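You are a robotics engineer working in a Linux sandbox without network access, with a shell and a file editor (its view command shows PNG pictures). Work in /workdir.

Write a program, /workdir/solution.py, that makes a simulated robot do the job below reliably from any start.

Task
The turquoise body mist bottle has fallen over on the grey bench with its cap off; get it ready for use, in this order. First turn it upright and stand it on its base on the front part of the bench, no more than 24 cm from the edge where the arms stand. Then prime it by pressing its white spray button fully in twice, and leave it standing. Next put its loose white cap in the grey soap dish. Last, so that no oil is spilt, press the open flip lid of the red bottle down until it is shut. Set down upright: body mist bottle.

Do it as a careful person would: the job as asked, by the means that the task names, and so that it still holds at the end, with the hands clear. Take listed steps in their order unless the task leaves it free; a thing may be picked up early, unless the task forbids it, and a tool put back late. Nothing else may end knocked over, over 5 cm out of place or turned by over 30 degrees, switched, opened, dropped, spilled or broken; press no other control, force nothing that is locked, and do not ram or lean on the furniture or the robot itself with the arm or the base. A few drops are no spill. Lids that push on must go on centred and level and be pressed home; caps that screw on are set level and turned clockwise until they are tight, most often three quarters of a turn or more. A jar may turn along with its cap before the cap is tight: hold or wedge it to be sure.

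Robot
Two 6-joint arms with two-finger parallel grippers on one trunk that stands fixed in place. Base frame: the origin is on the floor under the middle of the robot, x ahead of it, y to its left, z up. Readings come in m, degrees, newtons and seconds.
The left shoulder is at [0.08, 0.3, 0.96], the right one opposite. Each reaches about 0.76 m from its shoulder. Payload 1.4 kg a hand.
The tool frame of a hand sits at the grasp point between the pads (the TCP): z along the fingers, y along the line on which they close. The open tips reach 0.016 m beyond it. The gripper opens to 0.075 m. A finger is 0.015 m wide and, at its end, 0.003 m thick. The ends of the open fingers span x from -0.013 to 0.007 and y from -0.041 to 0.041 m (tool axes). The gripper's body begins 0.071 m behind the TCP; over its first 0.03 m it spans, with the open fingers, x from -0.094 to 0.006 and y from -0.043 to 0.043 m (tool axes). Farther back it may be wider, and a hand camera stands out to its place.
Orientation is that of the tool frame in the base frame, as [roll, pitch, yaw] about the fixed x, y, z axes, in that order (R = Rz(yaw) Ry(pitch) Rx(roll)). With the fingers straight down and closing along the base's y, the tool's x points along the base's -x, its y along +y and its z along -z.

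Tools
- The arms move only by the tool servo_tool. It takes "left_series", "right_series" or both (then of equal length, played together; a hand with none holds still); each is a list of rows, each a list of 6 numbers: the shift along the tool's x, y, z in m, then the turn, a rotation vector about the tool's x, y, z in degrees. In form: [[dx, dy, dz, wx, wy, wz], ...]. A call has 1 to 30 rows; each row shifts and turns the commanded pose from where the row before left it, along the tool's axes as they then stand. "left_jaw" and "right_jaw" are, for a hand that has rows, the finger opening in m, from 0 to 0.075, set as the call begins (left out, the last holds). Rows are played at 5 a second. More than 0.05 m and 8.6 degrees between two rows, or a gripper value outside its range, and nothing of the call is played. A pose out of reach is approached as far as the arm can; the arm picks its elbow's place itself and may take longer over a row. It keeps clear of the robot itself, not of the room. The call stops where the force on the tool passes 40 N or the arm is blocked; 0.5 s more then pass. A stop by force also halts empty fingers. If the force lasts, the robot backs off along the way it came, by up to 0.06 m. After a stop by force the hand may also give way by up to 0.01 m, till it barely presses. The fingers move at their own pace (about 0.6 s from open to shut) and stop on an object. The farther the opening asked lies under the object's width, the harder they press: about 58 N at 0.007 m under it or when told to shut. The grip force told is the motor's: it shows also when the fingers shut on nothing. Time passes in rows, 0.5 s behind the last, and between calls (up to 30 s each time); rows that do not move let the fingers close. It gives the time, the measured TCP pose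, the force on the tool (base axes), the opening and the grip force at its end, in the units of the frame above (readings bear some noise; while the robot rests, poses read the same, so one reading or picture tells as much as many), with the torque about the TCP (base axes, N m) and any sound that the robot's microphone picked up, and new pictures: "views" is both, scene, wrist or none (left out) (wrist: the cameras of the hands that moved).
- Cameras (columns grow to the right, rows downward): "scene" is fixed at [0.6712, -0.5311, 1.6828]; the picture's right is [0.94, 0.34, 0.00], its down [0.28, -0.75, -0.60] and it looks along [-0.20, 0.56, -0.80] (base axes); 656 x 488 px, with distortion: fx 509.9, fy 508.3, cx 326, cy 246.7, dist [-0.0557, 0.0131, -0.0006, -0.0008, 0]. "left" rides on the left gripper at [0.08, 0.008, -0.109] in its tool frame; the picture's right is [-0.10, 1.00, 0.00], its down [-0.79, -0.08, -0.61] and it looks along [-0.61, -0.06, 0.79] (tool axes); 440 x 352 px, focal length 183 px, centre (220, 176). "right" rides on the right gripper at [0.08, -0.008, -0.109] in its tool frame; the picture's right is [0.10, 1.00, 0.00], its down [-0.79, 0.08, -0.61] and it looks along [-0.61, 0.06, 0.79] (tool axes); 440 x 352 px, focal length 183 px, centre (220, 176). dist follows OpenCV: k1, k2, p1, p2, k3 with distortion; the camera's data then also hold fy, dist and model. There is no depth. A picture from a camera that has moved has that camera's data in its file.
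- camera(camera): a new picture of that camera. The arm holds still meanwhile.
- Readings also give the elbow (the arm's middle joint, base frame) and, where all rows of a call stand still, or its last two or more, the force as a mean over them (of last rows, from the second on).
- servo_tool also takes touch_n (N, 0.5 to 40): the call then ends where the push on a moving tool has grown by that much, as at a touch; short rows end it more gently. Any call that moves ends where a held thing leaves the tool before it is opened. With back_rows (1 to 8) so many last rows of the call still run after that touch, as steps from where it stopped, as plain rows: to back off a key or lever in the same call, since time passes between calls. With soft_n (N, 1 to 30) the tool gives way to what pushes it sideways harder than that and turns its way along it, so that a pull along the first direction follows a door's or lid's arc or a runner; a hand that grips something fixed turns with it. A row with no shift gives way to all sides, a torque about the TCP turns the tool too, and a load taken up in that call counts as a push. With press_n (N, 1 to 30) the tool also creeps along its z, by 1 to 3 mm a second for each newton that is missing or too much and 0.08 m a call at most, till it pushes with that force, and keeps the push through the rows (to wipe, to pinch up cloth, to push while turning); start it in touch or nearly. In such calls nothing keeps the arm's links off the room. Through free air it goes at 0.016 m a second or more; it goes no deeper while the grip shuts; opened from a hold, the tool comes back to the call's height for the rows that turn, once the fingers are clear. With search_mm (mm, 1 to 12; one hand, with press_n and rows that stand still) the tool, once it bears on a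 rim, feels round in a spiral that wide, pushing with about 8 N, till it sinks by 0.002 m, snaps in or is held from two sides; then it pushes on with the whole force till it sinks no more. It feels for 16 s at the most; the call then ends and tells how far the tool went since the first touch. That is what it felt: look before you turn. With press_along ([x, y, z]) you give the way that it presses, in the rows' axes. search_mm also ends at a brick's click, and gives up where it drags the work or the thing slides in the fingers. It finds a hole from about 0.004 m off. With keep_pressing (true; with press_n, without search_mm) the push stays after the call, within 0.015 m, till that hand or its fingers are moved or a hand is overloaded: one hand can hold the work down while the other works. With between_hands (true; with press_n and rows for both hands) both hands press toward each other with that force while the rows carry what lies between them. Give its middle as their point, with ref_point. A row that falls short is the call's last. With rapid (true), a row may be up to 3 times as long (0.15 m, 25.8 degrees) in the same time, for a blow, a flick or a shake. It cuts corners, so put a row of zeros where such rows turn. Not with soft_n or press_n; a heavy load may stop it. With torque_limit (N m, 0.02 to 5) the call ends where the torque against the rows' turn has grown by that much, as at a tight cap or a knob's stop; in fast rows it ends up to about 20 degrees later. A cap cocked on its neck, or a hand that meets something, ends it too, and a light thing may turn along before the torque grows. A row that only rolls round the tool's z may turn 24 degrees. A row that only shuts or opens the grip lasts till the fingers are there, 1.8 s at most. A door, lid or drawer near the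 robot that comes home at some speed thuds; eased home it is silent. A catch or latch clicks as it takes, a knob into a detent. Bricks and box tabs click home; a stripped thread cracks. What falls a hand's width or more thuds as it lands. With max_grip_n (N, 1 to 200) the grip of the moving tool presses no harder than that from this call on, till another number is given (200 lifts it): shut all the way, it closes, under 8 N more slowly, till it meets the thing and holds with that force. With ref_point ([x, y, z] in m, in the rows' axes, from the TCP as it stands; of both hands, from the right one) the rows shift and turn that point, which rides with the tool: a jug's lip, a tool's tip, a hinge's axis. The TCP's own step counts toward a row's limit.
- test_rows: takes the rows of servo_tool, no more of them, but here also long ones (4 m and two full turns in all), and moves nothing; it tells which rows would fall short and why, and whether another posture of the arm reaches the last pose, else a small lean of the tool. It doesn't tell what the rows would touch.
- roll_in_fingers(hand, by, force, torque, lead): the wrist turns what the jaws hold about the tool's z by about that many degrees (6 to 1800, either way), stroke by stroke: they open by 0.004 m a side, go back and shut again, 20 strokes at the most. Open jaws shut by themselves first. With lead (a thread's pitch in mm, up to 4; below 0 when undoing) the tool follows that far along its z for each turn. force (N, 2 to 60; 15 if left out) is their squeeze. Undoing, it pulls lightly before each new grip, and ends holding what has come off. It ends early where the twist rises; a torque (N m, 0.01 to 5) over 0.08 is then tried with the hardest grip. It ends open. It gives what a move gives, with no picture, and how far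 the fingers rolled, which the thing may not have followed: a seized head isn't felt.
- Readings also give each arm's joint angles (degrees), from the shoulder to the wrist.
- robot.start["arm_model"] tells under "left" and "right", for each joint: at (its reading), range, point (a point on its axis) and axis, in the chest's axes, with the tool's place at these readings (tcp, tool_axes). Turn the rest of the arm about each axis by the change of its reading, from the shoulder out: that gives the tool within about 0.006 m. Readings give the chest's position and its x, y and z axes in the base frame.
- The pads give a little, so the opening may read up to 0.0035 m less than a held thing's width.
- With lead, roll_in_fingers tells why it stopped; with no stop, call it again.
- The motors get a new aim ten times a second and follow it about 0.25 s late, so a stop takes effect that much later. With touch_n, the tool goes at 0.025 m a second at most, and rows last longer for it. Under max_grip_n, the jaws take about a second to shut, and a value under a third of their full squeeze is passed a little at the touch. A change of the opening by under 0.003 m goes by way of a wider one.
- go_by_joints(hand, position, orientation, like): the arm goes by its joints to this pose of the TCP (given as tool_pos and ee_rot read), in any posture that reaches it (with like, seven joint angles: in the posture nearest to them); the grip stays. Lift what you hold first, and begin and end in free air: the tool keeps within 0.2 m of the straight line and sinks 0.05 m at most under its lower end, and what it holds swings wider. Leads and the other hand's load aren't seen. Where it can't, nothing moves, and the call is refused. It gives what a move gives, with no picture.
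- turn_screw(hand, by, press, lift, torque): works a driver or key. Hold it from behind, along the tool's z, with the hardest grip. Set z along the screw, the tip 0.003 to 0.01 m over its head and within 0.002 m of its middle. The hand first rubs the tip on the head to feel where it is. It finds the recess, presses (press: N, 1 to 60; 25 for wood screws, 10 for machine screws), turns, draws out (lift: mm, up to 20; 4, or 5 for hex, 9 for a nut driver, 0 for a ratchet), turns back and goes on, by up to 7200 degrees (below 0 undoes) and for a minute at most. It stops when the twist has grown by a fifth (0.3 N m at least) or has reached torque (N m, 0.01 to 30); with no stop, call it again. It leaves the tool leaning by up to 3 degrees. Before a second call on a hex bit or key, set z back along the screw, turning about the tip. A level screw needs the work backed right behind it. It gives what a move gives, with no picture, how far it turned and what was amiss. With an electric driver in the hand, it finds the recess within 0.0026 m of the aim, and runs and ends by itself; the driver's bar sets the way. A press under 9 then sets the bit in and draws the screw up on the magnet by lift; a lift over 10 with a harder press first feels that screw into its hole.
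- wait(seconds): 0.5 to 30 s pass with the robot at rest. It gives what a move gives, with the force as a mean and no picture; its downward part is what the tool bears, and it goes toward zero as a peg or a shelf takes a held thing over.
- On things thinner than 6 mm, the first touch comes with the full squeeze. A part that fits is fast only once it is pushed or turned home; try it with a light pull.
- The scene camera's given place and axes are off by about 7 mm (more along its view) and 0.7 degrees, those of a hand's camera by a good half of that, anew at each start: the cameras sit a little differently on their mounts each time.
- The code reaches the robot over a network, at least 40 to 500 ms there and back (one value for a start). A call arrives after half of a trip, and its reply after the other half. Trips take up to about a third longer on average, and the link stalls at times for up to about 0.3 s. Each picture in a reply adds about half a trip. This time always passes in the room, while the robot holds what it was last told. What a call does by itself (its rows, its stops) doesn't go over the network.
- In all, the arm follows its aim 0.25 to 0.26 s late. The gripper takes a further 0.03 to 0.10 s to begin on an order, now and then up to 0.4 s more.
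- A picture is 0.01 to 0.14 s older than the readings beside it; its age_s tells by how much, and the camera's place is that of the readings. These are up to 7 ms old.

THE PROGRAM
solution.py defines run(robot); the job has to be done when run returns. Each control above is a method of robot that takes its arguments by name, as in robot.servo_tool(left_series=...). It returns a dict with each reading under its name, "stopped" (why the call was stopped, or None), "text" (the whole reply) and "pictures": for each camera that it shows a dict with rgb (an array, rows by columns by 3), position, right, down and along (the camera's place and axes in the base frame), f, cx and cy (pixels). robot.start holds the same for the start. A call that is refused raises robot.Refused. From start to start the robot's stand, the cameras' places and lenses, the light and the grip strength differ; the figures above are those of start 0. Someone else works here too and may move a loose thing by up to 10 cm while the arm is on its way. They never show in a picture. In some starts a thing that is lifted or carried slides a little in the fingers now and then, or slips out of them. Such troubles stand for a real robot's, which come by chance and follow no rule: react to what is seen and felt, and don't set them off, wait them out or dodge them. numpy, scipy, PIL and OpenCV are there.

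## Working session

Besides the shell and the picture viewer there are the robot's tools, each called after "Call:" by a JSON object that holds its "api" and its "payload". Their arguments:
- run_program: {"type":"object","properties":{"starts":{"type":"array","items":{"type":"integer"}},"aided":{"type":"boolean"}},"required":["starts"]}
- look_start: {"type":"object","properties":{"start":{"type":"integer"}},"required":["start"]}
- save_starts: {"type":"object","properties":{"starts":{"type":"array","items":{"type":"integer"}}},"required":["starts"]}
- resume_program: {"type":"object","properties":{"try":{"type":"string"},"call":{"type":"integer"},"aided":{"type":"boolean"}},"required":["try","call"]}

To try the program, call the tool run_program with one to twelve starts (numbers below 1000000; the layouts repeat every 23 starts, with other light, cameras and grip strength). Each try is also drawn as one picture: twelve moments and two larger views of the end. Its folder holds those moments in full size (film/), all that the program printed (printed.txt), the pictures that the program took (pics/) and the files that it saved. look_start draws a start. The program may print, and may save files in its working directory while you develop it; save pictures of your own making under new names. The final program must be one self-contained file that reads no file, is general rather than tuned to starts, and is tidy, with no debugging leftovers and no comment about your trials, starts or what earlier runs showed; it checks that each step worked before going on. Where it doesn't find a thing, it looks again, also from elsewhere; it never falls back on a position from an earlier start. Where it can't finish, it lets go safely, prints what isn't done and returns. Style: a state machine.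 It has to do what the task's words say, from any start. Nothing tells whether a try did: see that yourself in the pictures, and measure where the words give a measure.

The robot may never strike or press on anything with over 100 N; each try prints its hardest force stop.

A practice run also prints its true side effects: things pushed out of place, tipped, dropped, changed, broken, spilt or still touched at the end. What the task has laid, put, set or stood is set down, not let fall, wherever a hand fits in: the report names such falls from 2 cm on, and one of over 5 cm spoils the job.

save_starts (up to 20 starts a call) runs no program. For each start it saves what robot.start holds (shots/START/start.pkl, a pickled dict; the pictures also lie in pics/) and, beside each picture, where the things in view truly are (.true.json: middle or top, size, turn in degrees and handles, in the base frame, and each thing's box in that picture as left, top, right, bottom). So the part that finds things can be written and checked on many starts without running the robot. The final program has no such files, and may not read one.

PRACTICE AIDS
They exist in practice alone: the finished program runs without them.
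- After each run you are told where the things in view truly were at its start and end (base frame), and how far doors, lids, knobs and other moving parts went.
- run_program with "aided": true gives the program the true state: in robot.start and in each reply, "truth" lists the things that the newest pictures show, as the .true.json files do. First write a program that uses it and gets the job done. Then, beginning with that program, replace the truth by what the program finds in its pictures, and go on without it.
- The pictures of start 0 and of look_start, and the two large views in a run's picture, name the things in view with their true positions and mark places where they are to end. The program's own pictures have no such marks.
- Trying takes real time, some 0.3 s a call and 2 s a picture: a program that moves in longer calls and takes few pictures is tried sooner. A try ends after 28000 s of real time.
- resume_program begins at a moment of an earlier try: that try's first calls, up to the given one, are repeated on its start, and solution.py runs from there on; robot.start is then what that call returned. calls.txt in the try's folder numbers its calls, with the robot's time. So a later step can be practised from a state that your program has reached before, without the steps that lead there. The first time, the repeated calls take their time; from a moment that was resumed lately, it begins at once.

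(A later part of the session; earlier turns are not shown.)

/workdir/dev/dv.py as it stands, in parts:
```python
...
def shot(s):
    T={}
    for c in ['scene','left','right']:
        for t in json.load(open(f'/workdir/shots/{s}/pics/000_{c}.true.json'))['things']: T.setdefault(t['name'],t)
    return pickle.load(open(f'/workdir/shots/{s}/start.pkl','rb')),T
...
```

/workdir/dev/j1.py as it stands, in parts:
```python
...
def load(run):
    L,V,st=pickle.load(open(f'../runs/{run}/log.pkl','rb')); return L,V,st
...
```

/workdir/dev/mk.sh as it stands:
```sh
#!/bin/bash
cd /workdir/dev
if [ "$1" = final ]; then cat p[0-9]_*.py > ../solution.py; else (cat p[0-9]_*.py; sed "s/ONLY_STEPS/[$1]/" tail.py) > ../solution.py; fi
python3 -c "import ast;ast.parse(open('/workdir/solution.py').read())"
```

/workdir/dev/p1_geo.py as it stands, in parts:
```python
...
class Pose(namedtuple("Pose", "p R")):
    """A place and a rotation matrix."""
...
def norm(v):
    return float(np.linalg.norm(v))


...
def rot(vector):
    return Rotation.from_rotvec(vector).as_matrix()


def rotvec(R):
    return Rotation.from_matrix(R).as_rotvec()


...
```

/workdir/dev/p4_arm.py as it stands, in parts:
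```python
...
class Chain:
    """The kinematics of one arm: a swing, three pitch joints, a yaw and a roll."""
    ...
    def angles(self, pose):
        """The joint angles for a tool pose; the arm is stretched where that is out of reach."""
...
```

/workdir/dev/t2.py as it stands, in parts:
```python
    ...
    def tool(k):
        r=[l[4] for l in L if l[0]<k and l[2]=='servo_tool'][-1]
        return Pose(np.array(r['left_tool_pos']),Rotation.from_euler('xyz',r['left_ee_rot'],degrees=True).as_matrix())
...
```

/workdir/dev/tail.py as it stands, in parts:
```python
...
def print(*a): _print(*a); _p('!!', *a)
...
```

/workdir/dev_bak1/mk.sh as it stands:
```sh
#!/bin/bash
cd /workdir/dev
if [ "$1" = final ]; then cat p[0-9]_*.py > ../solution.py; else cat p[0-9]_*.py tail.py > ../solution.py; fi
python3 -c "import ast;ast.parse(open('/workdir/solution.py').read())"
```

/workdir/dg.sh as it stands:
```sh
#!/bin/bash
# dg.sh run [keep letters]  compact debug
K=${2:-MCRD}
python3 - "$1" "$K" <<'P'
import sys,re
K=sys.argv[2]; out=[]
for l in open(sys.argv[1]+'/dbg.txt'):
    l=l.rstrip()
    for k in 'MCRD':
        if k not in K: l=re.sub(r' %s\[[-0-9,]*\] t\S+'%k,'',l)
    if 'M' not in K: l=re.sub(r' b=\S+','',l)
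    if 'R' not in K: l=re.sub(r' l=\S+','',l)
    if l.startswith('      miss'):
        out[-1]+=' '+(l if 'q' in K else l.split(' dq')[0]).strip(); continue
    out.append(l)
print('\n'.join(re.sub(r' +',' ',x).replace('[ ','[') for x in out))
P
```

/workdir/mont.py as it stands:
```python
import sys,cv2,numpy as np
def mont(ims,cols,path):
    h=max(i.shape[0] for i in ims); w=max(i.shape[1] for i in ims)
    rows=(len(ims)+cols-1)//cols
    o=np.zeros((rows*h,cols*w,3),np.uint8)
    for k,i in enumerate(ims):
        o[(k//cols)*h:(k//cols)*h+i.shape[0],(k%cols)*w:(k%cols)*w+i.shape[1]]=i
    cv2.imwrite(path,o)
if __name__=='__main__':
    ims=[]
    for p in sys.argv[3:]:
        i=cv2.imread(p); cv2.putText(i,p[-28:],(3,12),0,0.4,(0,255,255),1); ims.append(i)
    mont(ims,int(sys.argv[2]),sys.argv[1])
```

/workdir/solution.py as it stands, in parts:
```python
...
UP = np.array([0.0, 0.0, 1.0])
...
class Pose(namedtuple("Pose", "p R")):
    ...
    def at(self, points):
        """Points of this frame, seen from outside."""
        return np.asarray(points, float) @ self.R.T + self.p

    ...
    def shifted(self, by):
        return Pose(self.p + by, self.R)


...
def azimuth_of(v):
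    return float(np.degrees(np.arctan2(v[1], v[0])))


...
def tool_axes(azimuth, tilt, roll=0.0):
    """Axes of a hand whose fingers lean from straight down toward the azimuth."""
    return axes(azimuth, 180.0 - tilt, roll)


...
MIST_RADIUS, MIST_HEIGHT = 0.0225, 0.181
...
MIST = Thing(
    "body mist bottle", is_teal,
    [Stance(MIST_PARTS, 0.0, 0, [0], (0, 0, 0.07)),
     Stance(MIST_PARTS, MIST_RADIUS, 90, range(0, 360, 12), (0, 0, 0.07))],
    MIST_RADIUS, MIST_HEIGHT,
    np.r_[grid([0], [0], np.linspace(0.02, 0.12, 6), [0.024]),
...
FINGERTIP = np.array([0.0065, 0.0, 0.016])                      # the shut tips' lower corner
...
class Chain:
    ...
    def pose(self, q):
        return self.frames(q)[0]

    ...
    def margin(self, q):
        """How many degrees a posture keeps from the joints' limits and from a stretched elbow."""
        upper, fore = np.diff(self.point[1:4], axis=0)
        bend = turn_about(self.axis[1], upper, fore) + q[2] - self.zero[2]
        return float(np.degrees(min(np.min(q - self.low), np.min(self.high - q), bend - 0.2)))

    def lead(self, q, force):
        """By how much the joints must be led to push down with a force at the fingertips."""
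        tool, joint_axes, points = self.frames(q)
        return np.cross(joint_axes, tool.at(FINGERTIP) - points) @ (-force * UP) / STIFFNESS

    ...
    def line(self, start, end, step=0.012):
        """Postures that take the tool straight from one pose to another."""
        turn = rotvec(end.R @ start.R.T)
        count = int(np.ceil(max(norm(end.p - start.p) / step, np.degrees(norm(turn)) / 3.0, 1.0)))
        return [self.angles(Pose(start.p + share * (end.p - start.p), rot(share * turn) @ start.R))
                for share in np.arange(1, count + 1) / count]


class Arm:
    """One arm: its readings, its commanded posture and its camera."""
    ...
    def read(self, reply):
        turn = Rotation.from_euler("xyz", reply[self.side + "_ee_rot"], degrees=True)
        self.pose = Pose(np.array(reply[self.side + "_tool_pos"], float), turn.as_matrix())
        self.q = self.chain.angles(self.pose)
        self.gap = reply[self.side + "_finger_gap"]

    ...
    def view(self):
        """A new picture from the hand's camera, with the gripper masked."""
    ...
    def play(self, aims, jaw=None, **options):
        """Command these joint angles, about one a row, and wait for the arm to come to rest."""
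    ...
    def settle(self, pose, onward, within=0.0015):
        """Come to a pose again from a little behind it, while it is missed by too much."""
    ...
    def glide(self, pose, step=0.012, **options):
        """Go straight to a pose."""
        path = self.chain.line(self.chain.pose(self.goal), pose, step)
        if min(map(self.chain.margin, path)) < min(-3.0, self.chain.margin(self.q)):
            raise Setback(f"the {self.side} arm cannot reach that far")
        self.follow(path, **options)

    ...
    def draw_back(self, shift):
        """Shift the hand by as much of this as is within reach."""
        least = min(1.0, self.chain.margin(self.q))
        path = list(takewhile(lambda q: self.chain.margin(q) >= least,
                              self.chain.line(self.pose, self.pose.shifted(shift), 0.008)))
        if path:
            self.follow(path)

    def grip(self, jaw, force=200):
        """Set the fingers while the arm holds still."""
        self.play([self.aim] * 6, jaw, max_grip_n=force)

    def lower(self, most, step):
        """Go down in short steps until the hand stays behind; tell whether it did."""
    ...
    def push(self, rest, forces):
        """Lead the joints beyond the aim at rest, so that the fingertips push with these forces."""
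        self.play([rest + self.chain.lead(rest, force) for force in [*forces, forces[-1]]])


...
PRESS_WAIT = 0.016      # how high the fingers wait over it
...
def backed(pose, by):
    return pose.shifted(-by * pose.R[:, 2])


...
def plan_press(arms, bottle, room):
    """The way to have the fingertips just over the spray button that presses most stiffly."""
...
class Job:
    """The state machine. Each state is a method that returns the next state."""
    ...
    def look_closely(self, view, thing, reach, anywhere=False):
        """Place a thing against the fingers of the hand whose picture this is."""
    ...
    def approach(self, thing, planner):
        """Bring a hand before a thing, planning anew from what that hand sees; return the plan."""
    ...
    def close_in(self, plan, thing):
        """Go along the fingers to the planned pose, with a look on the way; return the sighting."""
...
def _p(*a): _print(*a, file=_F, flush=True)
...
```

```bash
cd /workdir; ./dg.sh runs/014_start1 M | cut -c1-200 | grep -v "search \(red\|soap\|cap\)" | awk '/prime/{f=1} /pick_cap/{f=0} f'
```

```text
 29 t71 prime/approach/travel l n19 [545. 365.3 1108.1] g0.0 | M[609,360,931] t0 b=-0.0 miss [-0.2 1.1 -0.3]
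 track body mist bottle st0 sup0.75 seen0.86 p[610. 362. 850.] tilt1.1 az-0 err[2.1 1.8 -0. ]
 31 t73 prime/close_in/glide l n6 [557.6 354.6 1119.5] g0.0 | M[609,360,931] t0 b=-0.0 miss [1. -1.2 1.6]
 32 t76 prime/close_in/glide l n10 [590.1 358.9 1082.6] g0.0 | M[609,360,931] t0 b=-0.0 miss [1.2 -0.5 -0.3]
 track body mist bottle st0 sup0.70 seen0.74 p[608. 357. 850.] tilt1.5 az-0 err[1.5 -2. 0.2]
 34 t79 prime/close_in/glide l n8 [606.3 358.3 1065.3] g0.0 | M[609,360,931] t0 b=-0.0 miss [-1. 0.1 2. ]
 track body mist bottle st0 sup0.69 seen0.73 p[608. 357. 849.] tilt1.9 az-0 err[1.2 -2.8 -0.7]
 36 t81 prime/glide l n8 [607.2 358.2 1049.8] g0.0 | M[609,360,931] t0 b=-0.0 miss [-0.2 1. -3.7]
 37 t84 prime/settle l n12 [607.1 357.8 1055.3] g0.0 | M[609,360,931] t0 b=-0.0 miss [-0.3 0.6 1.8]
 38 t87 prime/settle l n12 [606.9 357.5 1050.2] g0.0 | M[609,360,931] t0 b=-0.0 miss [-0.5 0.3 -3.3]
 39 t90 prime/settle l n12 [607.9 357.1 1057.3] g0.0 | M[609,360,931] t0 b=-0.0 miss [0.5 -0.1 3.8]
 40 t92 prime/glide l n8 [608.7 357.1 1049.2] g0.0 | M[609,360,931] t0 b=-0.0 miss [1.3 -0.1 2.7]
 41 t94 prime/press_button/push l n4 [607.4 357.4 1045.8] g0.0 | M[609,360,931] t0 b=0.0011
 42 t95 prime/press_button/push l n4 [605.1 357.6 1042.1] g0.0 click | M[608,360,931] t1 b=0.0029
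 43 t97 prime/press_button/push l n4 [604.9 357.2 1039.1] g0.0 | M[608,360,931] t0 b=0.0046
 44 t99 prime/press_button/push l n4 [614.4 359. 1051.6] g0.0 stopped in row 4 (left hand): the arm was blocked (hand on something outside); the commanded pose is now the measured one| M[611,359,931] 
 45 t100 prime/press_button l n1 [606.6 358.5 1048.4] g0.0 | M[608,359,931] t1 b=-0.0
!! prime: the left arm was stopped: stopped in row 4 (left hand): the arm was blocked (hand on something outside); the commanded pose is now the measured one
 46 t102 recover/draw_back l n12 [573.7 354. 1090.9] g0.0 | M[609,360,931] t0 b=-0.0 miss [-5.7 -1.2 -11.7]
 47 t108 review/park/travel l n22 [329. 327.7 931.8] g0.0 | M[609,360,931] t0 b=-0.0 miss [-11. -2.3 1.8]
 search body mist bottle st0 sup0.79 seen1.00 p[589. 370. 850.] tilt0.7 az-0 err[-19.5 10.4 -0.3]
 49 t114 prime/approach/travel l n20 [551.8 369.1 1101. ] g0.0 | M[609,360,931] t0 b=-0.0 miss [6.8 4.6 -7.3]
 track body mist bottle st0 sup0.71 seen0.86 p[609. 361. 849.] tilt1.6 az-0 err[1.9 1.6 -0.9]
 51 t116 prime/close_in/glide l n6 [565.8 356.2 1110.4] g0.0 | M[609,360,931] t0 b=-0.0 miss [1.6 0. -0.5]
 52 t118 prime/close_in/glide l n9 [588.9 358.7 1083.5] g0.0 | M[609,360,931] t0 b=-0.0 miss [-1.3 -0.4 1.3]
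 track body mist bottle st0 sup0.72 seen0.75 p[610. 357. 850.] tilt1.0 az-0 err[2.3 -2.1 -0.3]
 54 t121 prime/close_in/glide l n8 [606.6 357.4 1052.6] g0.0 | M[609,360,931] t0 b=-0.0 miss [-0.5 -0.5 -10.2]
 track body mist bottle st0 sup0.73 seen0.71 p[606. 357. 850.] tilt2.6 az-0 err[0.7 -2.9 -0.4]
 56 t123 prime/glide l n8 [607.6 357. 1059.4] g0.0 | M[609,360,931] t0 b=-0.0 miss [-0.5 -0.2 5.8]
 57 t126 prime/settle l n12 [607.9 356.6 1055.6] g0.0 | M[609,360,931] t0 b=-0.0 miss [-0.2 -0.6 2. ]
 58 t129 prime/settle l n12 [607.7 357.4 1055.4] g0.0 | M[609,360,931] t0 b=-0.0 miss [-0.4 0.2 1.8]
 59 t132 prime/glide l n8 [608.6 357.2 1049.1] g0.0 | M[609,360,931] t0 b=-0.0 miss [0.5 -0. 2.5]
 60 t133 prime/press_button/push l n4 [608. 358.2 1045.6] g0.0 | M[608,360,931] t0 b=0.0013
 61 t135 prime/press_button/push l n4 [604.9 357.5 1041.1] g0.0 click | M[608,360,931] t1 b=0.0036
 62 t136 prime/press_button/push l n4 [603.2 356.8 1038.8] g0.0 | M[607,359,931] t1 b=0.005
 63 t137 prime/press_button/push l n4 [601.3 356.8 1038.3] g0.0 | M[606,359,931] t2 b=0.005
 64 t139 prime/press_button l n5 [609.7 357.4 1058.3] g0.0 | M[608,360,931] t0 b=-0.0
 65 t141 prime/draw_back l n7 [609.6 357.5 1077.5] g0.0 | M[608,360,931] t0 b=-0.0 miss [-0.1 0.1 3.2]
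 track body mist bottle st0 sup0.65 seen0.67 p[608. 357. 850.] tilt1.1 az-0 err[2. -2.7 -0.2]
 67 t144 prime/glide l n12 [605.4 357.9 1052.3] g0.0 | M[608,360,931] t0 b=-0.0 miss [0.2 0.8 -1.4]
 68 t147 prime/settle l n12 [604.8 356.8 1052.4] g0.0 | M[608,360,931] t0 b=-0.0 miss [-0.4 -0.3 -1.3]
 69 t150 prime/glide l n8 [605.3 356.6 1049.2] g0.0 | M[608,360,931] t0 b=-0.0 miss [0.1 -0.5 2.5]
 70 t151 prime/press_button/push l n4 [604. 356.8 1046.3] g0.0 | M[608,359,931] t0 b=0.0005
 71 t153 prime/press_button/push l n4 [601. 356.5 1040.8] g0.0 click | M[607,359,931] t1 b=0.0038
 72 t154 prime/press_button/push l n4 [608.6 358.2 1051.7] g0.0 stopped in row 4 (left hand): the arm was blocked (hand on something outside); the commanded pose is now the measured one| M[608,360,931
 73 t155 prime/press_button l n1 [602.1 356.5 1050.7] g0.0 | M[608,360,931] t0 b=-0.0
!! prime: the left arm was stopped: stopped in row 4 (left hand): the arm was blocked (hand on something outside); the commanded pose is now the measured one
 74 t158 recover/draw_back l n12 [574.6 353. 1109.1] g0.0 | M[608,360,931] t0 b=-0.0 miss [0.9 0.1 5.5]
 75 t163 review/park/travel l n18 [327.8 327. 934.4] g0.0 | M[608,360,931] t0 b=-0.0 miss [-12.2 -3. 4.4]
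 search body mist bottle st0 sup0.79 seen1.00 p[588. 370. 850.] tilt0.7 az-0 err[-19. 10.4 -0.4]
 77 t169 prime/approach/travel l n20 [554.7 366.9 1102.1] g0.0 | M[608,360,931] t0 b=-0.0 miss [10.1 2.4 -6.1]
 track body mist bottle st0 sup0.74 seen0.84 p[608. 362. 850.] tilt1.5 az-0 err[2.1 1.9 -0.5]
 79 t171 prime/close_in/glide l n6 [566.1 357.7 1110.9] g0.0 | M[608,360,931] t0 b=-0.0 miss [1.8 1.2 1.2]
 80 t173 prime/close_in/glide l n9 [588.7 358.9 1086.3] g0.0 | M[608,360,931] t0 b=-0.0 miss [-0.3 -0.4 3.7]
 track body mist bottle st0 sup0.72 seen0.74 p[608. 357. 850.] tilt1.5 az-0 err[2. -2.6 -0.5]
 82 t176 prime/close_in/glide l n8 [605.6 357.7 1063.2] g0.0 | M[608,360,931] t0 b=-0.0 miss [-1.3 0.1 0.5]
 track body mist bottle st0 sup0.70 seen0.74 p[607. 356. 850.] tilt1.8 az-0 err[1.2 -2.9 -0.1]
 84 t178 prime/glide l n7 [606.2 356.9 1049.5] g0.0 | M[608,360,931] t0 b=-0.0 miss [-0. -0.3 -4.5]
 85 t181 prime/settle l n12 [606. 356.7 1049.7] g0.0 | M[608,360,931] t0 b=-0.0 miss [-0.2 -0.5 -4.3]
 86 t184 prime/settle l n12 [605.2 356.7 1050.5] g0.0 | M[608,360,931] t0 b=-0.0 miss [-1. -0.5 -3.5]
 87 t188 prime/settle l n13 [605.6 356.9 1055.5] g0.0 | M[608,360,931] t0 b=-0.0 miss [-0.6 -0.3 1.5]
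 88 t190 prime/glide l n8 [607. 357.1 1049.6] g0.0 | M[608,360,931] t0 b=-0.0 miss [0.8 -0.1 2.6]
 89 t191 prime/press_button/push l n4 [605.5 357.5 1046.1] g0.0 | M[608,360,931] t0 b=0.0009
 90 t193 prime/press_button/push l n4 [603.3 357.1 1041.3] g0.0 click | M[608,359,931] t0 b=0.0034
 91 t194 prime/press_button/push l n4 [601.4 357. 1038.7] g0.0 | M[607,359,931] t1 b=0.005
 92 t196 prime/press_button/push l n4 [601.3 356.9 1038.1] g0.0 | M[607,359,931] t1 b=0.005
 93 t197 prime/press_button l n5 [607.7 357.5 1056. ] g0.0 | M[608,359,931] t0 b=-0.0
 94 t199 prime/draw_back l n7 [608.4 357.6 1074. ] g0.0 | M[608,359,931] t0 b=-0.0 miss [0.7 0.1 2. ]
 95 t205 review/park/travel l n26 [333.4 327.7 937.1] g0.0 | M[608,359,931] t0 b=-0.0 miss [-6.6 -2.3 7.1]
 search body mist bottle st0 sup0.81 seen1.00 p[588. 369. 850.] tilt0.7 az-0 err[-18.8 10.4 0. ]
```

```bash
cd /workdir/dev; cat > t3.py <<'E'
from dv import *
for run in sys.argv[1:]:
    L,V,st,*_=pickle.load(open(f'../runs/{run}/log.pkl','rb')); print(run)
    def P(r,s): return Pose(np.array(r[s+'_tool_pos']),Rotation.from_euler('xyz',r[s+'_ee_rot'],degrees=True).as_matrix())
    C={s:P(st,s) for s in ('left','right')}; ch={s:Chain(st,s) for s in C}; t=0
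    for n,where,name,k,r,T in L:
        if name!='servo_tool': continue
        s='left' if 'left_series' in k else 'right'
        for row in k[s+'_series']: C[s]=C[s]@Pose(np.array(row[:3]),rot(np.radians(row[3:])))
        m=P(r,s)
        if 'press_button' in where or ('prime/approach' in where):
            print(n,where[-12:],'lag mm',((C[s].p-m.p)*1000).round(0),'deg %.1f'%np.degrees(norm(rotvec(C[s].R@m.R.T))),'dq',np.degrees(ch[s].angles(C[s])-ch[s].angles(m)).round(1),'q',np.degrees(ch[s].angles(m)).round(0),'F',r[s+'_contact_force'],T['body mist spray button']['now'],'STOP' if r['stopped'] else '')
        if r['stopped']: C[s]=m
E
python3 t3.py 014_start0 014_start1 | cut -c1-200; python3 t3.py 014_start2 | head -2
```

```text
014_start0
29 roach/travel lag mm [ 2. -1. -1.] deg 0.4 dq [ 0.2  1.  -1.4  0.8  0.   0.1] q [-3. 31. 38. 77. 90.  0.] F [-4.6, 1.0, -2.8] -0.0 
39 _button/push lag mm [-14.  -1. -24.] deg 6.4 dq [-0.   2.   0.4  4.  -0.1  0.2] q [-3. 35. 46. 66. 93. -0.] F [5.4, -0.2, 8.9] 0.001 
40 _button/push lag mm [-26.  -2. -44.] deg 11.3 dq [-0.   3.5  1.6  6.3 -0.2  0.2] q [-3. 36. 46. 66. 93. -0.] F [-3.2, 0.4, 5.3] 0.0027 
41 _button/push lag mm [-35.  -2. -54.] deg 14.4 dq [-0.1  4.3  2.   8.1 -0.2  0.3] q [-3. 36. 46. 66. 92. -0.] F [2.0, -0.1, 11.8] 0.005 
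42 _button/push lag mm [-41.  -3. -61.] deg 16.5 dq [-0.   4.8  2.6  9.1 -0.3  0.3] q [-3. 36. 46. 66. 92. -0.] F [2.3, -0.4, 13.3] 0.005 
43 press_button lag mm [-1. -0.  3.] deg 0.3 dq [ 0.1 -0.2 -0.5  0.6  0.3  0.1] q [-3. 35. 45. 66. 93. -0.] F [3.3, -0.4, 2.0] -0.0 
49 _button/push lag mm [-14.  -2. -25.] deg 6.3 dq [ 0.1  1.9  0.7  3.7 -0.2  0.2] q [-3. 34. 48. 64. 93.  0.] F [3.6, -0.3, 6.7] 0.0002 
50 _button/push lag mm [-28.  -3. -44.] deg 11.7 dq [ 0.1  3.4  1.5  6.8 -0.3  0.2] q [-3. 34. 49. 64. 93.  0.] F [-1.9, -0.4, 7.2] 0.0027 
51 _button/push lag mm [-36.  -4. -54.] deg 14.5 dq [ 0.1  3.8  2.9  7.7 -0.5  0.2] q [-3. 35. 48. 65. 93.  0.] F [0.2, 1.0, 11.5] 0.0047 
52 _button/push lag mm [-42.  -4. -62.] deg 16.8 dq [ 0.1  4.7  2.9  9.3 -0.6  0.2] q [-3. 35. 49. 64. 93.  0.] F [0.8, -0.1, 13.2] 0.005 
53 press_button lag mm [-1. -1.  4.] deg 0.1 dq [ 0.1  0.1 -1.1  1.  -0.   0.1] q [-3. 34. 49. 63. 93.  0.] F [-4.3, -0.2, -3.5] -0.0 
014_start1
29 roach/travel lag mm [ 1.  2. -3.] deg 0.5 dq [-0.2 -0.   0.6 -0.5 -0.   0.3] q [-7. 29. 44. 66. 91.  0.] F [1.9, -1.1, 1.4] -0.0 
41 _button/push lag mm [-20.  -2. -37.] deg 8.2 dq [0.  1.7 1.9 4.6 0.  0.2] q [-6. 37. 47. 52. 90.  1.] F [4.4, 0.4, 7.5] 0.0011 
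42 _button/push lag mm [-36.  -4. -64.] deg 14.5 dq [ 0.1  3.3  3.4  7.8 -0.   0.1] q [-6. 38. 47. 53. 91.  1.] F [1.8, -0.4, 9.9] 0.0029 
43 _button/push lag mm [-48.  -5. -78.] deg 18.4 dq [-0.   4.1  4.4  9.9 -0.2  0.1] q [-6. 38. 47. 53. 91.  1.] F [-4.2, -0.1, 8.8] 0.0046 
44 _button/push lag mm [ -66.   -8. -101.] deg 24.8 dq [ 0.1  5.4  5.1 14.3 -0.2  0.2] q [-6. 38. 47. 51. 91.  1.] F [2.0, -0.6, 1.3] -0.0 STOP
45 press_button lag mm [ 0. -1.  2.] deg 0.4 dq [ 0.1 -0.3  0.4 -0.3 -0.1  0.2] q [-6. 37. 47. 52. 91.  1.] F [-4.0, -0.7, -0.9] -0.0 
49 roach/travel lag mm [7. 2. 8.] deg 3.4 dq [-0.1 -1.9  2.9 -4.4  0.1  0.3] q [-8. 31. 42. 66. 90. -0.] F [-4.6, -1.0, -2.8] -0.0 
60 _button/push lag mm [-11.  -3. -24.] deg 5.0 dq [0.2 1.1 1.2 2.7 0.  0.2] q [-6. 37. 47. 52. 90.  1.] F [7.5, 0.8, 9.0] 0.0013 
61 _button/push lag mm [-28.  -4. -52.] deg 12.2 dq [ 0.1  3.8  0.7  7.8 -0.1  0.2] q [-6. 37. 49. 51. 90.  1.] F [4.0, 0.6, 11.3] 0.0036 
62 _button/push lag mm [-39.  -5. -68.] deg 16.3 dq [ 0.   4.9  1.3 10.  -0.2  0.1] q [-6. 37. 50. 52. 91.  1.] F [3.1, 0.6, 12.2] 0.005 
63 _button/push lag mm [-46.  -6. -79.] deg 19.0 dq [ 0.1  5.8  1.8 11.4 -0.2  0.1] q [-6. 37. 50. 52. 91.  1.] F [0.0, 0.6, 13.2] 0.005 
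64 press_button lag mm [ 6. -0.  8.] deg 2.2 dq [ 0.  -0.1 -0.5 -1.6 -0.1  0.2] q [-6. 36. 48. 51. 91.  1.] F [-8.1, -1.2, -4.8] -0.0 
70 _button/push lag mm [-12.  -2. -26.] deg 5.3 dq [0.1 1.3 1.2 2.8 0.1 0.1] q [-6. 33. 56. 46. 91.  1.] F [2.2, 1.5, 5.0] 0.0005 
71 _button/push lag mm [-29.  -4. -55.] deg 12.5 dq [0.1 3.4 1.6 7.5 0.1 0.1] q [-6. 33. 57. 46. 91.  1.] F [4.8, -1.2, 11.1] 0.0038 
72 _button/push lag mm [-51.  -7. -85.] deg 20.3 dq [ 0.1  5.1  2.4 12.8 -0.2  0.1] q [-6. 32. 57. 43. 91.  1.] F [2.2, 0.1, 0.9] -0.0 STOP
73 press_button lag mm [11.  1. 16.] deg 4.1 dq [-0.  -0.5 -0.6 -3.  -0.1  0.1] q [-6. 32. 56. 46. 91.  1.] F [-9.9, -1.5, -6.8] -0.0 
77 roach/travel lag mm [9. 4. 8.] deg 3.7 dq [-0.3 -1.7  2.9 -4.9  0.1  0.2] q [-8. 32. 42. 66. 91.  0.] F [-7.4, -1.0, -5.4] -0.0 
89 _button/push lag mm [ -8.  -1. -25.] deg 5.1 dq [ 0.1  2.1 -0.1  3.1  0.1  0.1] q [-6. 37. 48. 52. 90.  1.] F [4.5, 0.5, 6.9] 0.0009 
90 _button/push lag mm [-26.  -3. -53.] deg 11.8 dq [ 0.   3.8  1.   7.  -0.1  0. ] q [-6. 37. 49. 52. 90.  1.] F [2.9, 0.0, 9.2] 0.0034 
91 _button/push lag mm [-37.  -4. -69.] deg 16.1 dq [ 0.   5.3  0.9  9.9 -0.1  0. ] q [-6. 37. 50. 52. 90.  1.] F [3.8, 0.3, 12.5] 0.005 
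92 _button/push lag mm [-46.  -5. -80.] deg 19.4 dq [ 0.1  6.5  0.5 12.3  0.   0.1] q [-6. 36. 51. 51. 90.  1.] F [4.8, 0.6, 15.3] 0.005 
93 press_button lag mm [ 9.  1. 10.] deg 2.9 dq [ 0.  -0.3 -0.1 -2.5  0.1  0.2] q [-6. 37. 47. 52. 90.  1.] F [-7.0, -1.2, -5.1] -0.0 
014_start2
30 roach/travel lag mm [-0. -1. -4.] deg 0.4 dq [ 0.2 -0.8  2.4 -1.2  0.1  0.2] q [ 6. 34. 32. 79. 90. -0.] F [-5.5, 0.8, -4.3] -0.0 
```

```bash
cd /workdir/dev; cat > x_block.py <<'E'

def run(robot):
    np.set_printoptions(precision=1, suppress=True, linewidth=200)
    arm = Arm(robot, "left")
    def trial(tilt, forces, rows, hold):
        R = tool_axes(0, tilt)
        touch = Pose(np.array([0.53, 0.40, 0.85]) - R @ FINGERTIP, R)
        over = touch.shifted(0.04 * UP)
        r = robot.go_by_joints(hand="left", position=over.p.tolist(), orientation=Rotation.from_matrix(R).as_euler("xyz", degrees=True).tolist())
        arm.read(r); arm.goal = arm.aim = arm.chain.angles(over); arm.bias = np.zeros(6)
        arm.grip(0.0)
        arm.lower(0.08, 0.006)
        rest, before, out = arm.aim, 0, []
        try:
            for f in forces:
                aims = [rest + arm.chain.lead(rest, x) for x in list(np.linspace(before, f, rows + 1)[1:]) + [f] * hold]
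                q0, p0 = arm.q, arm.pose.p
                want = arm.chain.pose(aims[-1])
                out.append("%d:%.0fmm/%.0f" % (f, 1000 * norm(want.p - p0), np.degrees(np.abs(aims[-1] - q0).max())))
                arm.play(aims); before = f
            arm.play([rest])
        except Setback as e:
            out.append(str(e)[25:75])
        print("tilt", tilt, "rows", rows, hold, *out)
        arm.play(arm.chain.line(arm.chain.pose(arm.aim), over))
    trial(35, range(6, 30, 2), 2, 8)
    trial(55, range(4, 24, 2), 2, 8)
    trial(12, range(8, 34, 4), 2, 8)
    trial(55, range(4, 24, 2), 2, 0)
    trial(55, range(4, 24, 2), 3, 1)
    trial(55, [4, 8, 18], 10, 0)
E
cat p[0-4]_*.py x_block.py > ../solution.py; python3 - <<'E'
import os; os.chdir('/workdir/dev')
from dv import *
st,T=shot(0); ch=Chain(st,'left')
for x,y in ((.556,.3),(.606,.3),(.606,.36),(.63,.3),(.58,.3),(.54,.3)):
    b=np.array([x,y,1.031]); o=[]
    for tilt in range(14,50,4):
        R=tool_axes(azimuth_of(b-ch.point[0]),tilt); tool=Pose(b-R@FINGERTIP,R); q=ch.angles(tool); led=q+ch.lead(q,16)
        o.append('%d:m%.0f/%.0f/%.0f/%.0f L%.0f'%(tilt,ch.margin(q),ch.margin(ch.angles(tool.shifted(.016*UP))),ch.margin(led),ch.margin(ch.angles(backed(tool.shifted(.016*UP),.06))),1000*norm(ch.pose(led).p-tool.p)))
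    print(x,y,*o)
E
```

```text
0.556 0.3 14:m-11/-11/-11/-16 L93 18:m-11/-11/-10/-14 L85 22:m-11/-11/-9/-11 L77 26:m-11/-11/-8/-11 L70 30:m13/-3/7/-11 L76 34:m26/19/16/8 L86 38:m35/30/24/20 L95 42:m43/38/30/30 L105 46:m50/46/37/39 L114
0.606 0.3 14:m-11/-11/-9/-13 L135 18:m-11/-11/-9/-11 L127 22:m-11/-11/-9/-11 L119 26:m-11/-11/-8/-11 L112 30:m-11/-11/-8/-11 L104 34:m-11/-11/-8/-11 L97 38:m8/-11/12/-11 L100 42:m25/17/23/17 L111 46:m36/30/31/33 L121
0.606 0.36 14:m-11/-11/-9/-13 L137 18:m-11/-11/-9/-11 L130 22:m-11/-11/-9/-11 L122 26:m-11/-11/-8/-11 L114 30:m-11/-11/-8/-11 L107 34:m-11/-11/-8/-11 L100 38:m4/-11/8/-11 L100 42:m23/14/22/15 L111 46:m35/29/31/31 L121
0.63 0.3 14:m-11/-11/-9/-12 L155 18:m-11/-11/-9/-11 L148 22:m-11/-11/-8/-11 L140 26:m-11/-11/-8/-11 L132 30:m-11/-11/-8/-11 L125 34:m-11/-11/-8/-11 L117 38:m-11/-11/-8/-11 L110 42:m6/-11/10/-11 L112 46:m24/16/27/21 L124
0.58 0.3 14:m-11/-11/-10/-15 L112 18:m-11/-11/-9/-12 L105 22:m-11/-11/-9/-11 L97 26:m-11/-11/-8/-11 L90 30:m-11/-11/-8/-11 L82 34:m11/-8/10/-11 L88 38:m26/19/20/14 L98 42:m37/31/28/28 L108 46:m46/41/35/37 L117
0.54 0.3 14:m-11/-12/-12/-17 L80 18:m-11/-11/-11/-15 L72 22:m-11/-11/-9/-12 L65 26:m8/-11/2/-11 L66 30:m19/14/12/-11 L75 34:m28/24/19/12 L84 38:m36/32/26/22 L94 42:m44/40/32/31 L103 46:m51/47/38/39 L112
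```

Call:
{"api": "run_program", "payload": {"starts": [0], "aided": true}}

```text
start 0: the program ran to its end; ended at 199 s after 110 calls; force stops 0; side effects: none; picture: runs/015_start0/film.png
truly, at the start (base frame, m): body mist bottle middle [0.549, 0.18, 0.872], turned -90.0 degrees; bench front top [0.598, -0.05, 0.85], turned -180.0 degrees; body mist spray button middle [0.456, 0.18, 0.872], slid to -0.0 (shut 0.0, open 0.005); spray cap middle [0.57, -0.16, 0.874], turned -180.0 degrees; soap dish middle [0.67, -0.25, 0.862], turned -180.0 degrees; hair oil flip lid middle [0.67, -0.047, 1.031], turned to 60.0 degrees (shut 0.0, open 150.0); soap sliver middle [0.67, -0.25, 0.863], turned -174.0 degrees; hair oil bottle middle [0.67, -0.06, 0.932], turned 0.0 degrees; top bench drawer middle [0.727, 0.452, 0.729], slid to -0.0 (shut 0.0, open 0.475); rolled towel middle [0.619, -0.385, 0.513], turned -87.0 degrees
truly, at the end (base frame, m): body mist bottle middle [0.549, 0.18, 0.872], turned -90.0 degrees; bench front top [0.598, -0.05, 0.85], turned -180.0 degrees; body mist spray button middle [0.456, 0.18, 0.872], slid to -0.0 (shut 0.0, open 0.005); spray cap middle [0.57, -0.16, 0.874], turned -180.0 degrees; soap dish middle [0.67, -0.25, 0.862], turned -180.0 degrees; hair oil flip lid middle [0.67, -0.047, 1.031], turned to 60.0 degrees (shut 0.0, open 150.0); top bench drawer middle [0.727, 0.452, 0.729], slid to -0.0 (shut 0.0, open 0.475); soap sliver middle [0.67, -0.25, 0.863], turned -174.0 degrees; hair oil bottle middle [0.67, -0.06, 0.932], turned 0.0 degrees; second bench drawer middle [0.727, 0.452, 0.585], slid to 0.0 (shut 0.0, open 0.475); striped towel middle [0.941, 0.428, 0.871], its own corners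 [[1.15, 0.371, 0.851], [0.868, 0.156, 0.86], [0.731, 0.402, 0.854], [1.004, 0.363, 0.88]], 27% lying open; rolled towel middle [0.619, -0.385, 0.513], turned -87.0 degrees
truly, parts that move: body mist spray button slides from 0 (shut) to 5 (open) mm: -0 at the start, -0 to -0 on the way, -0 at the end; hair oil flip lid turns from 0 (shut) to 150 (open) degrees: 60 at the start, 60 to 60 on the way, 60 at the end; top bench drawer slides from 0 (shut) to 475 (open) mm: -0 at the start, -0 to -0 on the way, -0 at the end; second bench drawer slides from 0 (shut) to 475 (open) mm: 0 at the start, 0 to 0 on the way, 0 at the end
tilt 35 rows 2 8 6:53mm/4 8:64mm/5 10:75mm/5 12:87mm/6 14:98mm/6 16:109mm/7 18:119mm/8 20:128mm/9 22:135mm/10 24:145mm/11 26:156mm/12 28:166mm/13  stopped in row 6 (left hand): the arm was blocked
tilt 55 rows 2 8 4:51mm/3 6:66mm/5 8:82mm/7 10:98mm/9 12:114mm/11 14:128mm/13 16:144mm/15  stopped in row 10 (left hand): the arm was blocke
tilt 12 rows 2 8 8:46mm/4 12:59mm/5 16:73mm/7 20:87mm/8 24:100mm/9 28:112mm/10 32:122mm/11  stopped in row 3 (left hand): the arm was blocked
tilt 55 rows 2 0 4:51mm/3 6:66mm/5 8:82mm/7 10:98mm/9 12:112mm/12 14:128mm/13 16:143mm/15 18:156mm/17  stopped in row 2 (left hand): the arm was blocked
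tilt 55 rows 3 1 4:53mm/4 6:68mm/6 8:84mm/8 10:99mm/10 12:114mm/11 14:129mm/13 16:144mm/15  stopped in row 4 (left hand): the arm was blocked
tilt 55 rows 10 0 4:47mm/3 8:79mm/8 18:158mm/18  stopped in row 10 (left hand): the arm was blocke
```

```bash
cd /workdir/dev; cat > x_press.py <<'E'

def _euler(R): return Rotation.from_matrix(R).as_euler("xyz", degrees=True).tolist()
_PATTERNS = [(3, 1, 1.0), (3, 1, 2.0), (2, 0, 1.0), (1, 0, 2.0), (3, 6, 2.0), (3, 1, 1.0)]
def _sync(arm):
    p0 = arm.pose.p
    r = arm.robot.go_by_joints(hand=arm.side, position=arm.pose.p.tolist(), orientation=_euler(arm.pose.R))
    arm.goal = arm.aim = arm.q; arm.read(r); arm.bias = np.zeros(6)
    _p('SYNC moved', np.round((arm.pose.p - p0) * 1000, 1), r['t'])
def _prime(self):
    plan = self.approach(MIST, lambda bottle: plan_press(self.arms, bottle, self.room))
    self.close_in(plan, MIST)
    arm = plan.arm
    while _PATTERNS:
        rows, hold, step = _PATTERNS.pop(0)
        _sync(arm)
        bottle = self.look_closely(arm.view(), MIST, 0.012)
        R = arm.chain.pose(arm.goal).R
        touch = Pose(bottle.pose.at([0, 0, MIST_HEIGHT]) - R @ FINGERTIP, R)
        arm.glide(touch.shifted(0.007 * UP), 0.003)
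        arm.settle(touch.shifted(0.007 * UP), -UP)
        arm.glide(touch, 0.002, free=False)
        rest, before = arm.aim, 10.0
        _p('PATTERN', rows, hold, step)
        try:
            arm.push(rest, np.linspace(0, 10, 7)[1:])
            for f in np.arange(10 + step, 22.1, step):
                arm.play([rest + arm.chain.lead(rest, x) for x in list(np.linspace(before, f, rows + 1)[1:]) + [f] * hold]); before = f
                c = arm.chain.pose(arm.aim)
                _p('   F%.0f lag %.0f mm %.1f deg' % (f, 1000 * norm(c.p - arm.pose.p), np.degrees(norm(rotvec(c.R @ arm.pose.R.T)))), np.round(np.degrees(arm.aim - arm.q)[1:4], 1))
            arm.play([rest])
        except Setback as e:
            _p('   STOP at', f)
        arm.draw_back(PRESS_WAIT * UP)
    self.presses = 2
    return self.review
_prime.__name__ = 'prime'
Job.prime = _prime
E
./mk.sh 0,1; cat x_press.py >> ../solution.py
```

```text
(no output)
```

Call:
{"api": "run_program", "payload": {"starts": [1], "aided": true}}

```text
start 1: the program ran to its end; ended at 198 s after 76 calls; force stops 0; side effects: none; picture: runs/016_start1/film.png
truly, at the start (base frame, m): body mist bottle middle [0.599, 0.23, 0.872], turned -90.0 degrees; bench front top [0.648, 0.0, 0.85], turned -180.0 degrees; body mist spray button middle [0.506, 0.23, 0.872], slid to -0.0 (shut 0.0, open 0.005); spray cap middle [0.62, -0.11, 0.874], turned -180.0 degrees; soap dish middle [0.72, -0.2, 0.862], turned -180.0 degrees; hair oil flip lid middle [0.72, 0.003, 1.031], turned to 60.0 degrees (shut 0.0, open 150.0); soap sliver middle [0.72, -0.2, 0.863], turned -174.0 degrees; hair oil bottle middle [0.72, -0.01, 0.932], turned 0.0 degrees
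truly, at the end (base frame, m): body mist bottle middle [0.607, 0.36, 0.931], turned 71.0 degrees; bench front top [0.648, 0.0, 0.85], turned -180.0 degrees; body mist spray button middle [0.607, 0.36, 1.024], slid to -0.0 (shut 0.0, open 0.005); spray cap middle [0.62, -0.11, 0.874], turned -180.0 degrees; soap dish middle [0.72, -0.2, 0.862], turned -180.0 degrees; hair oil flip lid middle [0.72, 0.003, 1.031], turned to 60.0 degrees (shut 0.0, open 150.0); soap sliver middle [0.72, -0.2, 0.863], turned -174.0 degrees
truly, parts that move: body mist spray button slides from 0 (shut) to 5 (open) mm: -0 at the start, -0 to -0 on the way, -0 at the end; hair oil flip lid turns from 0 (shut) to 150 (open) degrees: 60 at the start, 60 to 60 on the way, 60 at the end; top bench drawer slides from 0 (shut) to 475 (open) mm: -0 at the start, -0 to -0 on the way, -0 at the end; second bench drawer slides from 0 (shut) to 475 (open) mm: 0 at the start, 0 to 0 on the way, 0 at the end
stand_mist: the left arm was stopped: stopped in row 13 (left hand): the held thing left the tool; the commanded pose is now the measured one
prime: the left arm cannot reach that far
prime: the left arm cannot reach that far
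prime: the left arm cannot reach that far
prime: the left arm cannot reach that far
prime: the left arm cannot reach that far
prime: the left arm cannot reach that far
prime: the left arm cannot reach that far
Not done: priming it.
```

```bash
cd /workdir; ./dg.sh runs/016_start1 M | cut -c1-260 | grep -v "search \(red\|soap\|cap\)" | sed -n 8,62p
```

```text
 track body mist bottle st1 sup0.68 seen0.85 p[682. 233. 875.] tilt90.8 az-178 err[2.3 0.5 1.5]
 9 t22 pick_mist/take/close_in/glide l n9 [606.8 230. 874.7] g75.0 | M[599,230,872] t90 b=-0.0 miss [-0.4 -0.6 0.1]
 10 t24 pick_mist/take/grip l n6 [610.3 229.4 875.5] g44.1 | M[599,229,872] t90 b=-0.0
 11 t26 pick_mist/take/glide l n8 [605.2 229.3 887.8] g44.1 | M[594,230,883] t88 b=-0.0 miss [-5.1 -0.1 -12.7]
 12 t29 pick_mist/take/settle l n12 [608.3 228.9 895.2] g44.1 | M[597,231,890] t89 b=-0.0 miss [-2. -0.5 -5.3]
 13 t33 stand_mist/set_mist_down/carry l n30 [602.5 297.6 939.3] g0.0 stopped in row 13 (left hand): the held thing left the tool; the commanded pose is now the measured one| M[621,378,872] t90 b=-0.0
!! stand_mist: the left arm was stopped: stopped in row 13 (left hand): the held thing left the tool; the commanded pose is now the measured one
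 14 t34 recover l n5 [602.4 297.6 939.6] g0.0 | M[622,383,872] t90 b=-0.0
 15 t38 recover/draw_back l n13 [584.9 284.8 1008. ] g0.0 | M[622,383,872] t90 b=-0.0 miss [3.1 -0.9 11.3]
 16 t42 review/park/travel l n18 [338.7 329.5 931.4] g0.0 | M[622,383,872] t90 b=-0.0 miss [-1.3 -0.5 1.4]
 search body mist bottle st1 sup0.78 seen1.00 p[681. 374. 871.] tilt89.1 az166 err[-19.2 10.8 0.1]
 18 t49 pick_mist/take/approach/travel l n20 [559.1 404.6 946.2] g75.0 | M[622,383,872] t90 b=-0.0 miss [0.6 -0.1 -0.8]
 track body mist bottle st1 sup0.80 seen1.00 p[704. 367. 874.] tilt90.5 az167 err[3.5 1.8 1.7]
 20 t53 pick_mist/take/close_in/glide l n6 [574.1 397.5 959.9] g75.0 | M[622,383,872] t90 b=-0.0 miss [0.3 0.8 2.2]
 21 t56 pick_mist/take/close_in/glide l n12 [607.8 389.1 909.8] g75.0 | M[622,383,872] t90 b=-0.0 miss [-0.6 0.4 2.1]
 track body mist bottle st1 sup0.70 seen0.86 p[703. 363. 874.] tilt90.5 az167 err[2.3 -1.7 1.6]
 23 t59 pick_mist/take/close_in/glide l n10 [630.4 380.2 875.8] g75.0 | M[622,383,872] t90 b=-0.0 miss [0.2 0.2 1.2]
 24 t61 pick_mist/take/grip l n6 [630.7 379.9 875.8] g44.4 | M[623,383,872] t90 b=-0.0
 25 t64 pick_mist/take/glide l n8 [626.6 378.8 895.3] g44.4 | M[619,382,891] t89 b=-0.0 miss [-4.1 -1.1 -5.5]
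 26 t70 stand_mist/set_mist_down/carry l n30 [605.8 369.3 951.8] g44.4 | M[606,374,956] t14 b=-0.0
 27 t73 stand_mist/set_mist_down/carry l n10 [606.6 355. 948.3] g44.4 | M[609,358,953] t4 b=-0.0 miss [1.8 -3.1 -12.7]
 held body mist bottle st1 sup0.65 seen0.70 p[606. 354. 873.] tilt2.7 az61 err[-1.6 -0.3 1. ]
 slid [-0.7 -0.4 -0.4] swung 0.8
 29 t76 stand_mist/set_mist_down/lower_onto/glide l n7 [605.3 357.2 947.3] g44.4 | M[607,360,952] t2 b=-0.0 miss [0.4 -0.4 -1.1]
 30 t77 stand_mist/set_mist_down/lower_onto/lower/glide l n5 [605.2 356.9 940.9] g44.4 | M[607,360,946] t2 b=-0.0 miss [-0.1 -0.3 -1.4]
 31 t79 stand_mist/set_mist_down/lower_onto/lower/glide l n5 [605.7 356.6 940.7] g44.4 | M[607,360,946] t2 b=-0.0 miss [0.4 -0.6 3.4]
 32 t81 stand_mist/set_mist_down/lower_onto/lower/glide l n5 [604.8 356.9 934.4] g44.4 | M[607,360,939] t2 b=-0.0 miss [-0.5 -0.3 2.1]
 33 t82 stand_mist/set_mist_down/lower_onto/lower/glide l n5 [605.9 356.8 932.9] g44.4 | M[608,360,938] t2 b=-0.0 miss [0.6 -0.4 5.6]
 34 t84 stand_mist/set_mist_down/lower_onto/lower/glide l n5 [605.5 357.3 926.7] g44.4 | M[607,360,932] t2 b=-0.0 miss [0.2 0.1 4.4]
 35 t86 stand_mist/set_mist_down/lower_onto/lower/glide l n5 [606.8 357.1 926.3] g44.4 | M[608,360,931] t1 b=-0.0 miss [1.5 -0.1 9. ]
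 held body mist bottle st1 sup0.66 seen0.70 p[607. 358. 851.] tilt0.8 az102 err[-0.8 -1. 1.1]
 slid [-0.8 0.1 -1.1] swung 0.5
 37 t88 stand_mist/set_mist_down/let_go/grip l n6 [606.9 357.3 925.4] g75.0 | M[607,360,931] t0 b=-0.0
 38 t92 stand_mist/set_mist_down/let_go/draw_back l n14 [590.8 312.8 979.4] g75.0 | M[607,360,931] t0 b=-0.0 miss [1.4 1.8 10. ]
 39 t98 review/park/travel l n30 [342.5 331.2 931.7] g75.0 | M[607,360,931] t0 b=-0.0
 40 t100 review/park/travel l n3 [341.2 330.7 930.8] g75.0 | M[607,360,931] t0 b=-0.0 miss [1.2 0.7 0.8]
 search body mist bottle st0 sup0.79 seen1.00 p[586. 371. 849.] tilt0.7 az-0 err[-19.6 11.4 -0.8]
 42 t105 _prime/approach/travel l n19 [543.9 367.2 1109.9] g0.0 | M[607,360,931] t0 b=-0.0 miss [1. 1.7 2.1]
 track body mist bottle st0 sup0.73 seen0.85 p[608. 362. 850.] tilt0.8 az-0 err[1.8 2. 0.4]
!! prime: the left arm cannot reach that far
 44 t108 recover/draw_back l n9 [530.3 365.8 1147.4] g0.0 | M[607,360,931] t0 b=-0.0 miss [2.6 1. 3. ]
 45 t114 review/park/travel l n25 [326.8 328.3 921.9] g0.0 | M[607,360,931] t0 b=-0.0 miss [-13.2 -1.7 -8.1]
 search body mist bottle st0 sup0.79 seen1.00 p[587. 371. 849.] tilt0.7 az-0 err[-19.7 11.4 -0.9]
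 47 t120 _prime/approach/travel l n20 [544.9 368.1 1104.8] g0.0 | M[607,360,931] t0 b=-0.0 miss [2. 2.6 -2.9]
 track body mist bottle st0 sup0.74 seen0.87 p[608. 362. 850.] tilt1.0 az-0 err[2.2 2.1 -0.3]
!! prime: the left arm cannot reach that far
 49 t123 recover/draw_back l n9 [531.6 366.9 1141.2] g0.0 | M[607,360,931] t0 b=-0.0 miss [2.8 1.2 1.8]
 50 t128 review/park/travel l n23 [332.6 328.7 926.2] g0.0 | M[607,360,931] t0 b=-0.0 miss [-7.4 -1.3 -3.8]
 search body mist bottle st0 sup0.80 seen1.00 p[587. 370. 849.] tilt0.7 az-0 err[-19.4 10.8 -0.6]
 52 t135 _prime/approach/travel l n20 [544.1 367.4 1106.2] g0.0 | M[607,360,931] t0 b=-0.0 miss [1. 2.5 -1.8]
 track body mist bottle st0 sup0.73 seen0.87 p[607. 362. 850.] tilt1.0 az-0 err[1.6 1.9 0.3]
!! prime: the left arm cannot reach that far
 54 t137 recover/draw_back l n8 [533.7 365.3 1134.7] g0.0 | M[607,360,931] t0 b=-0.0 miss [2.4 -0.2 0.7]
 55 t142 review/park/travel l n22 [334.8 328.4 926.9] g0.0 | M[607,360,931] t0 b=-0.0 miss [-5.2 -1.6 -3.1]
 search body mist bottle st0 sup0.80 seen1.00 p[586. 371. 849.] tilt0.7 az-0 err[-19.7 11.5 -0.8]
```

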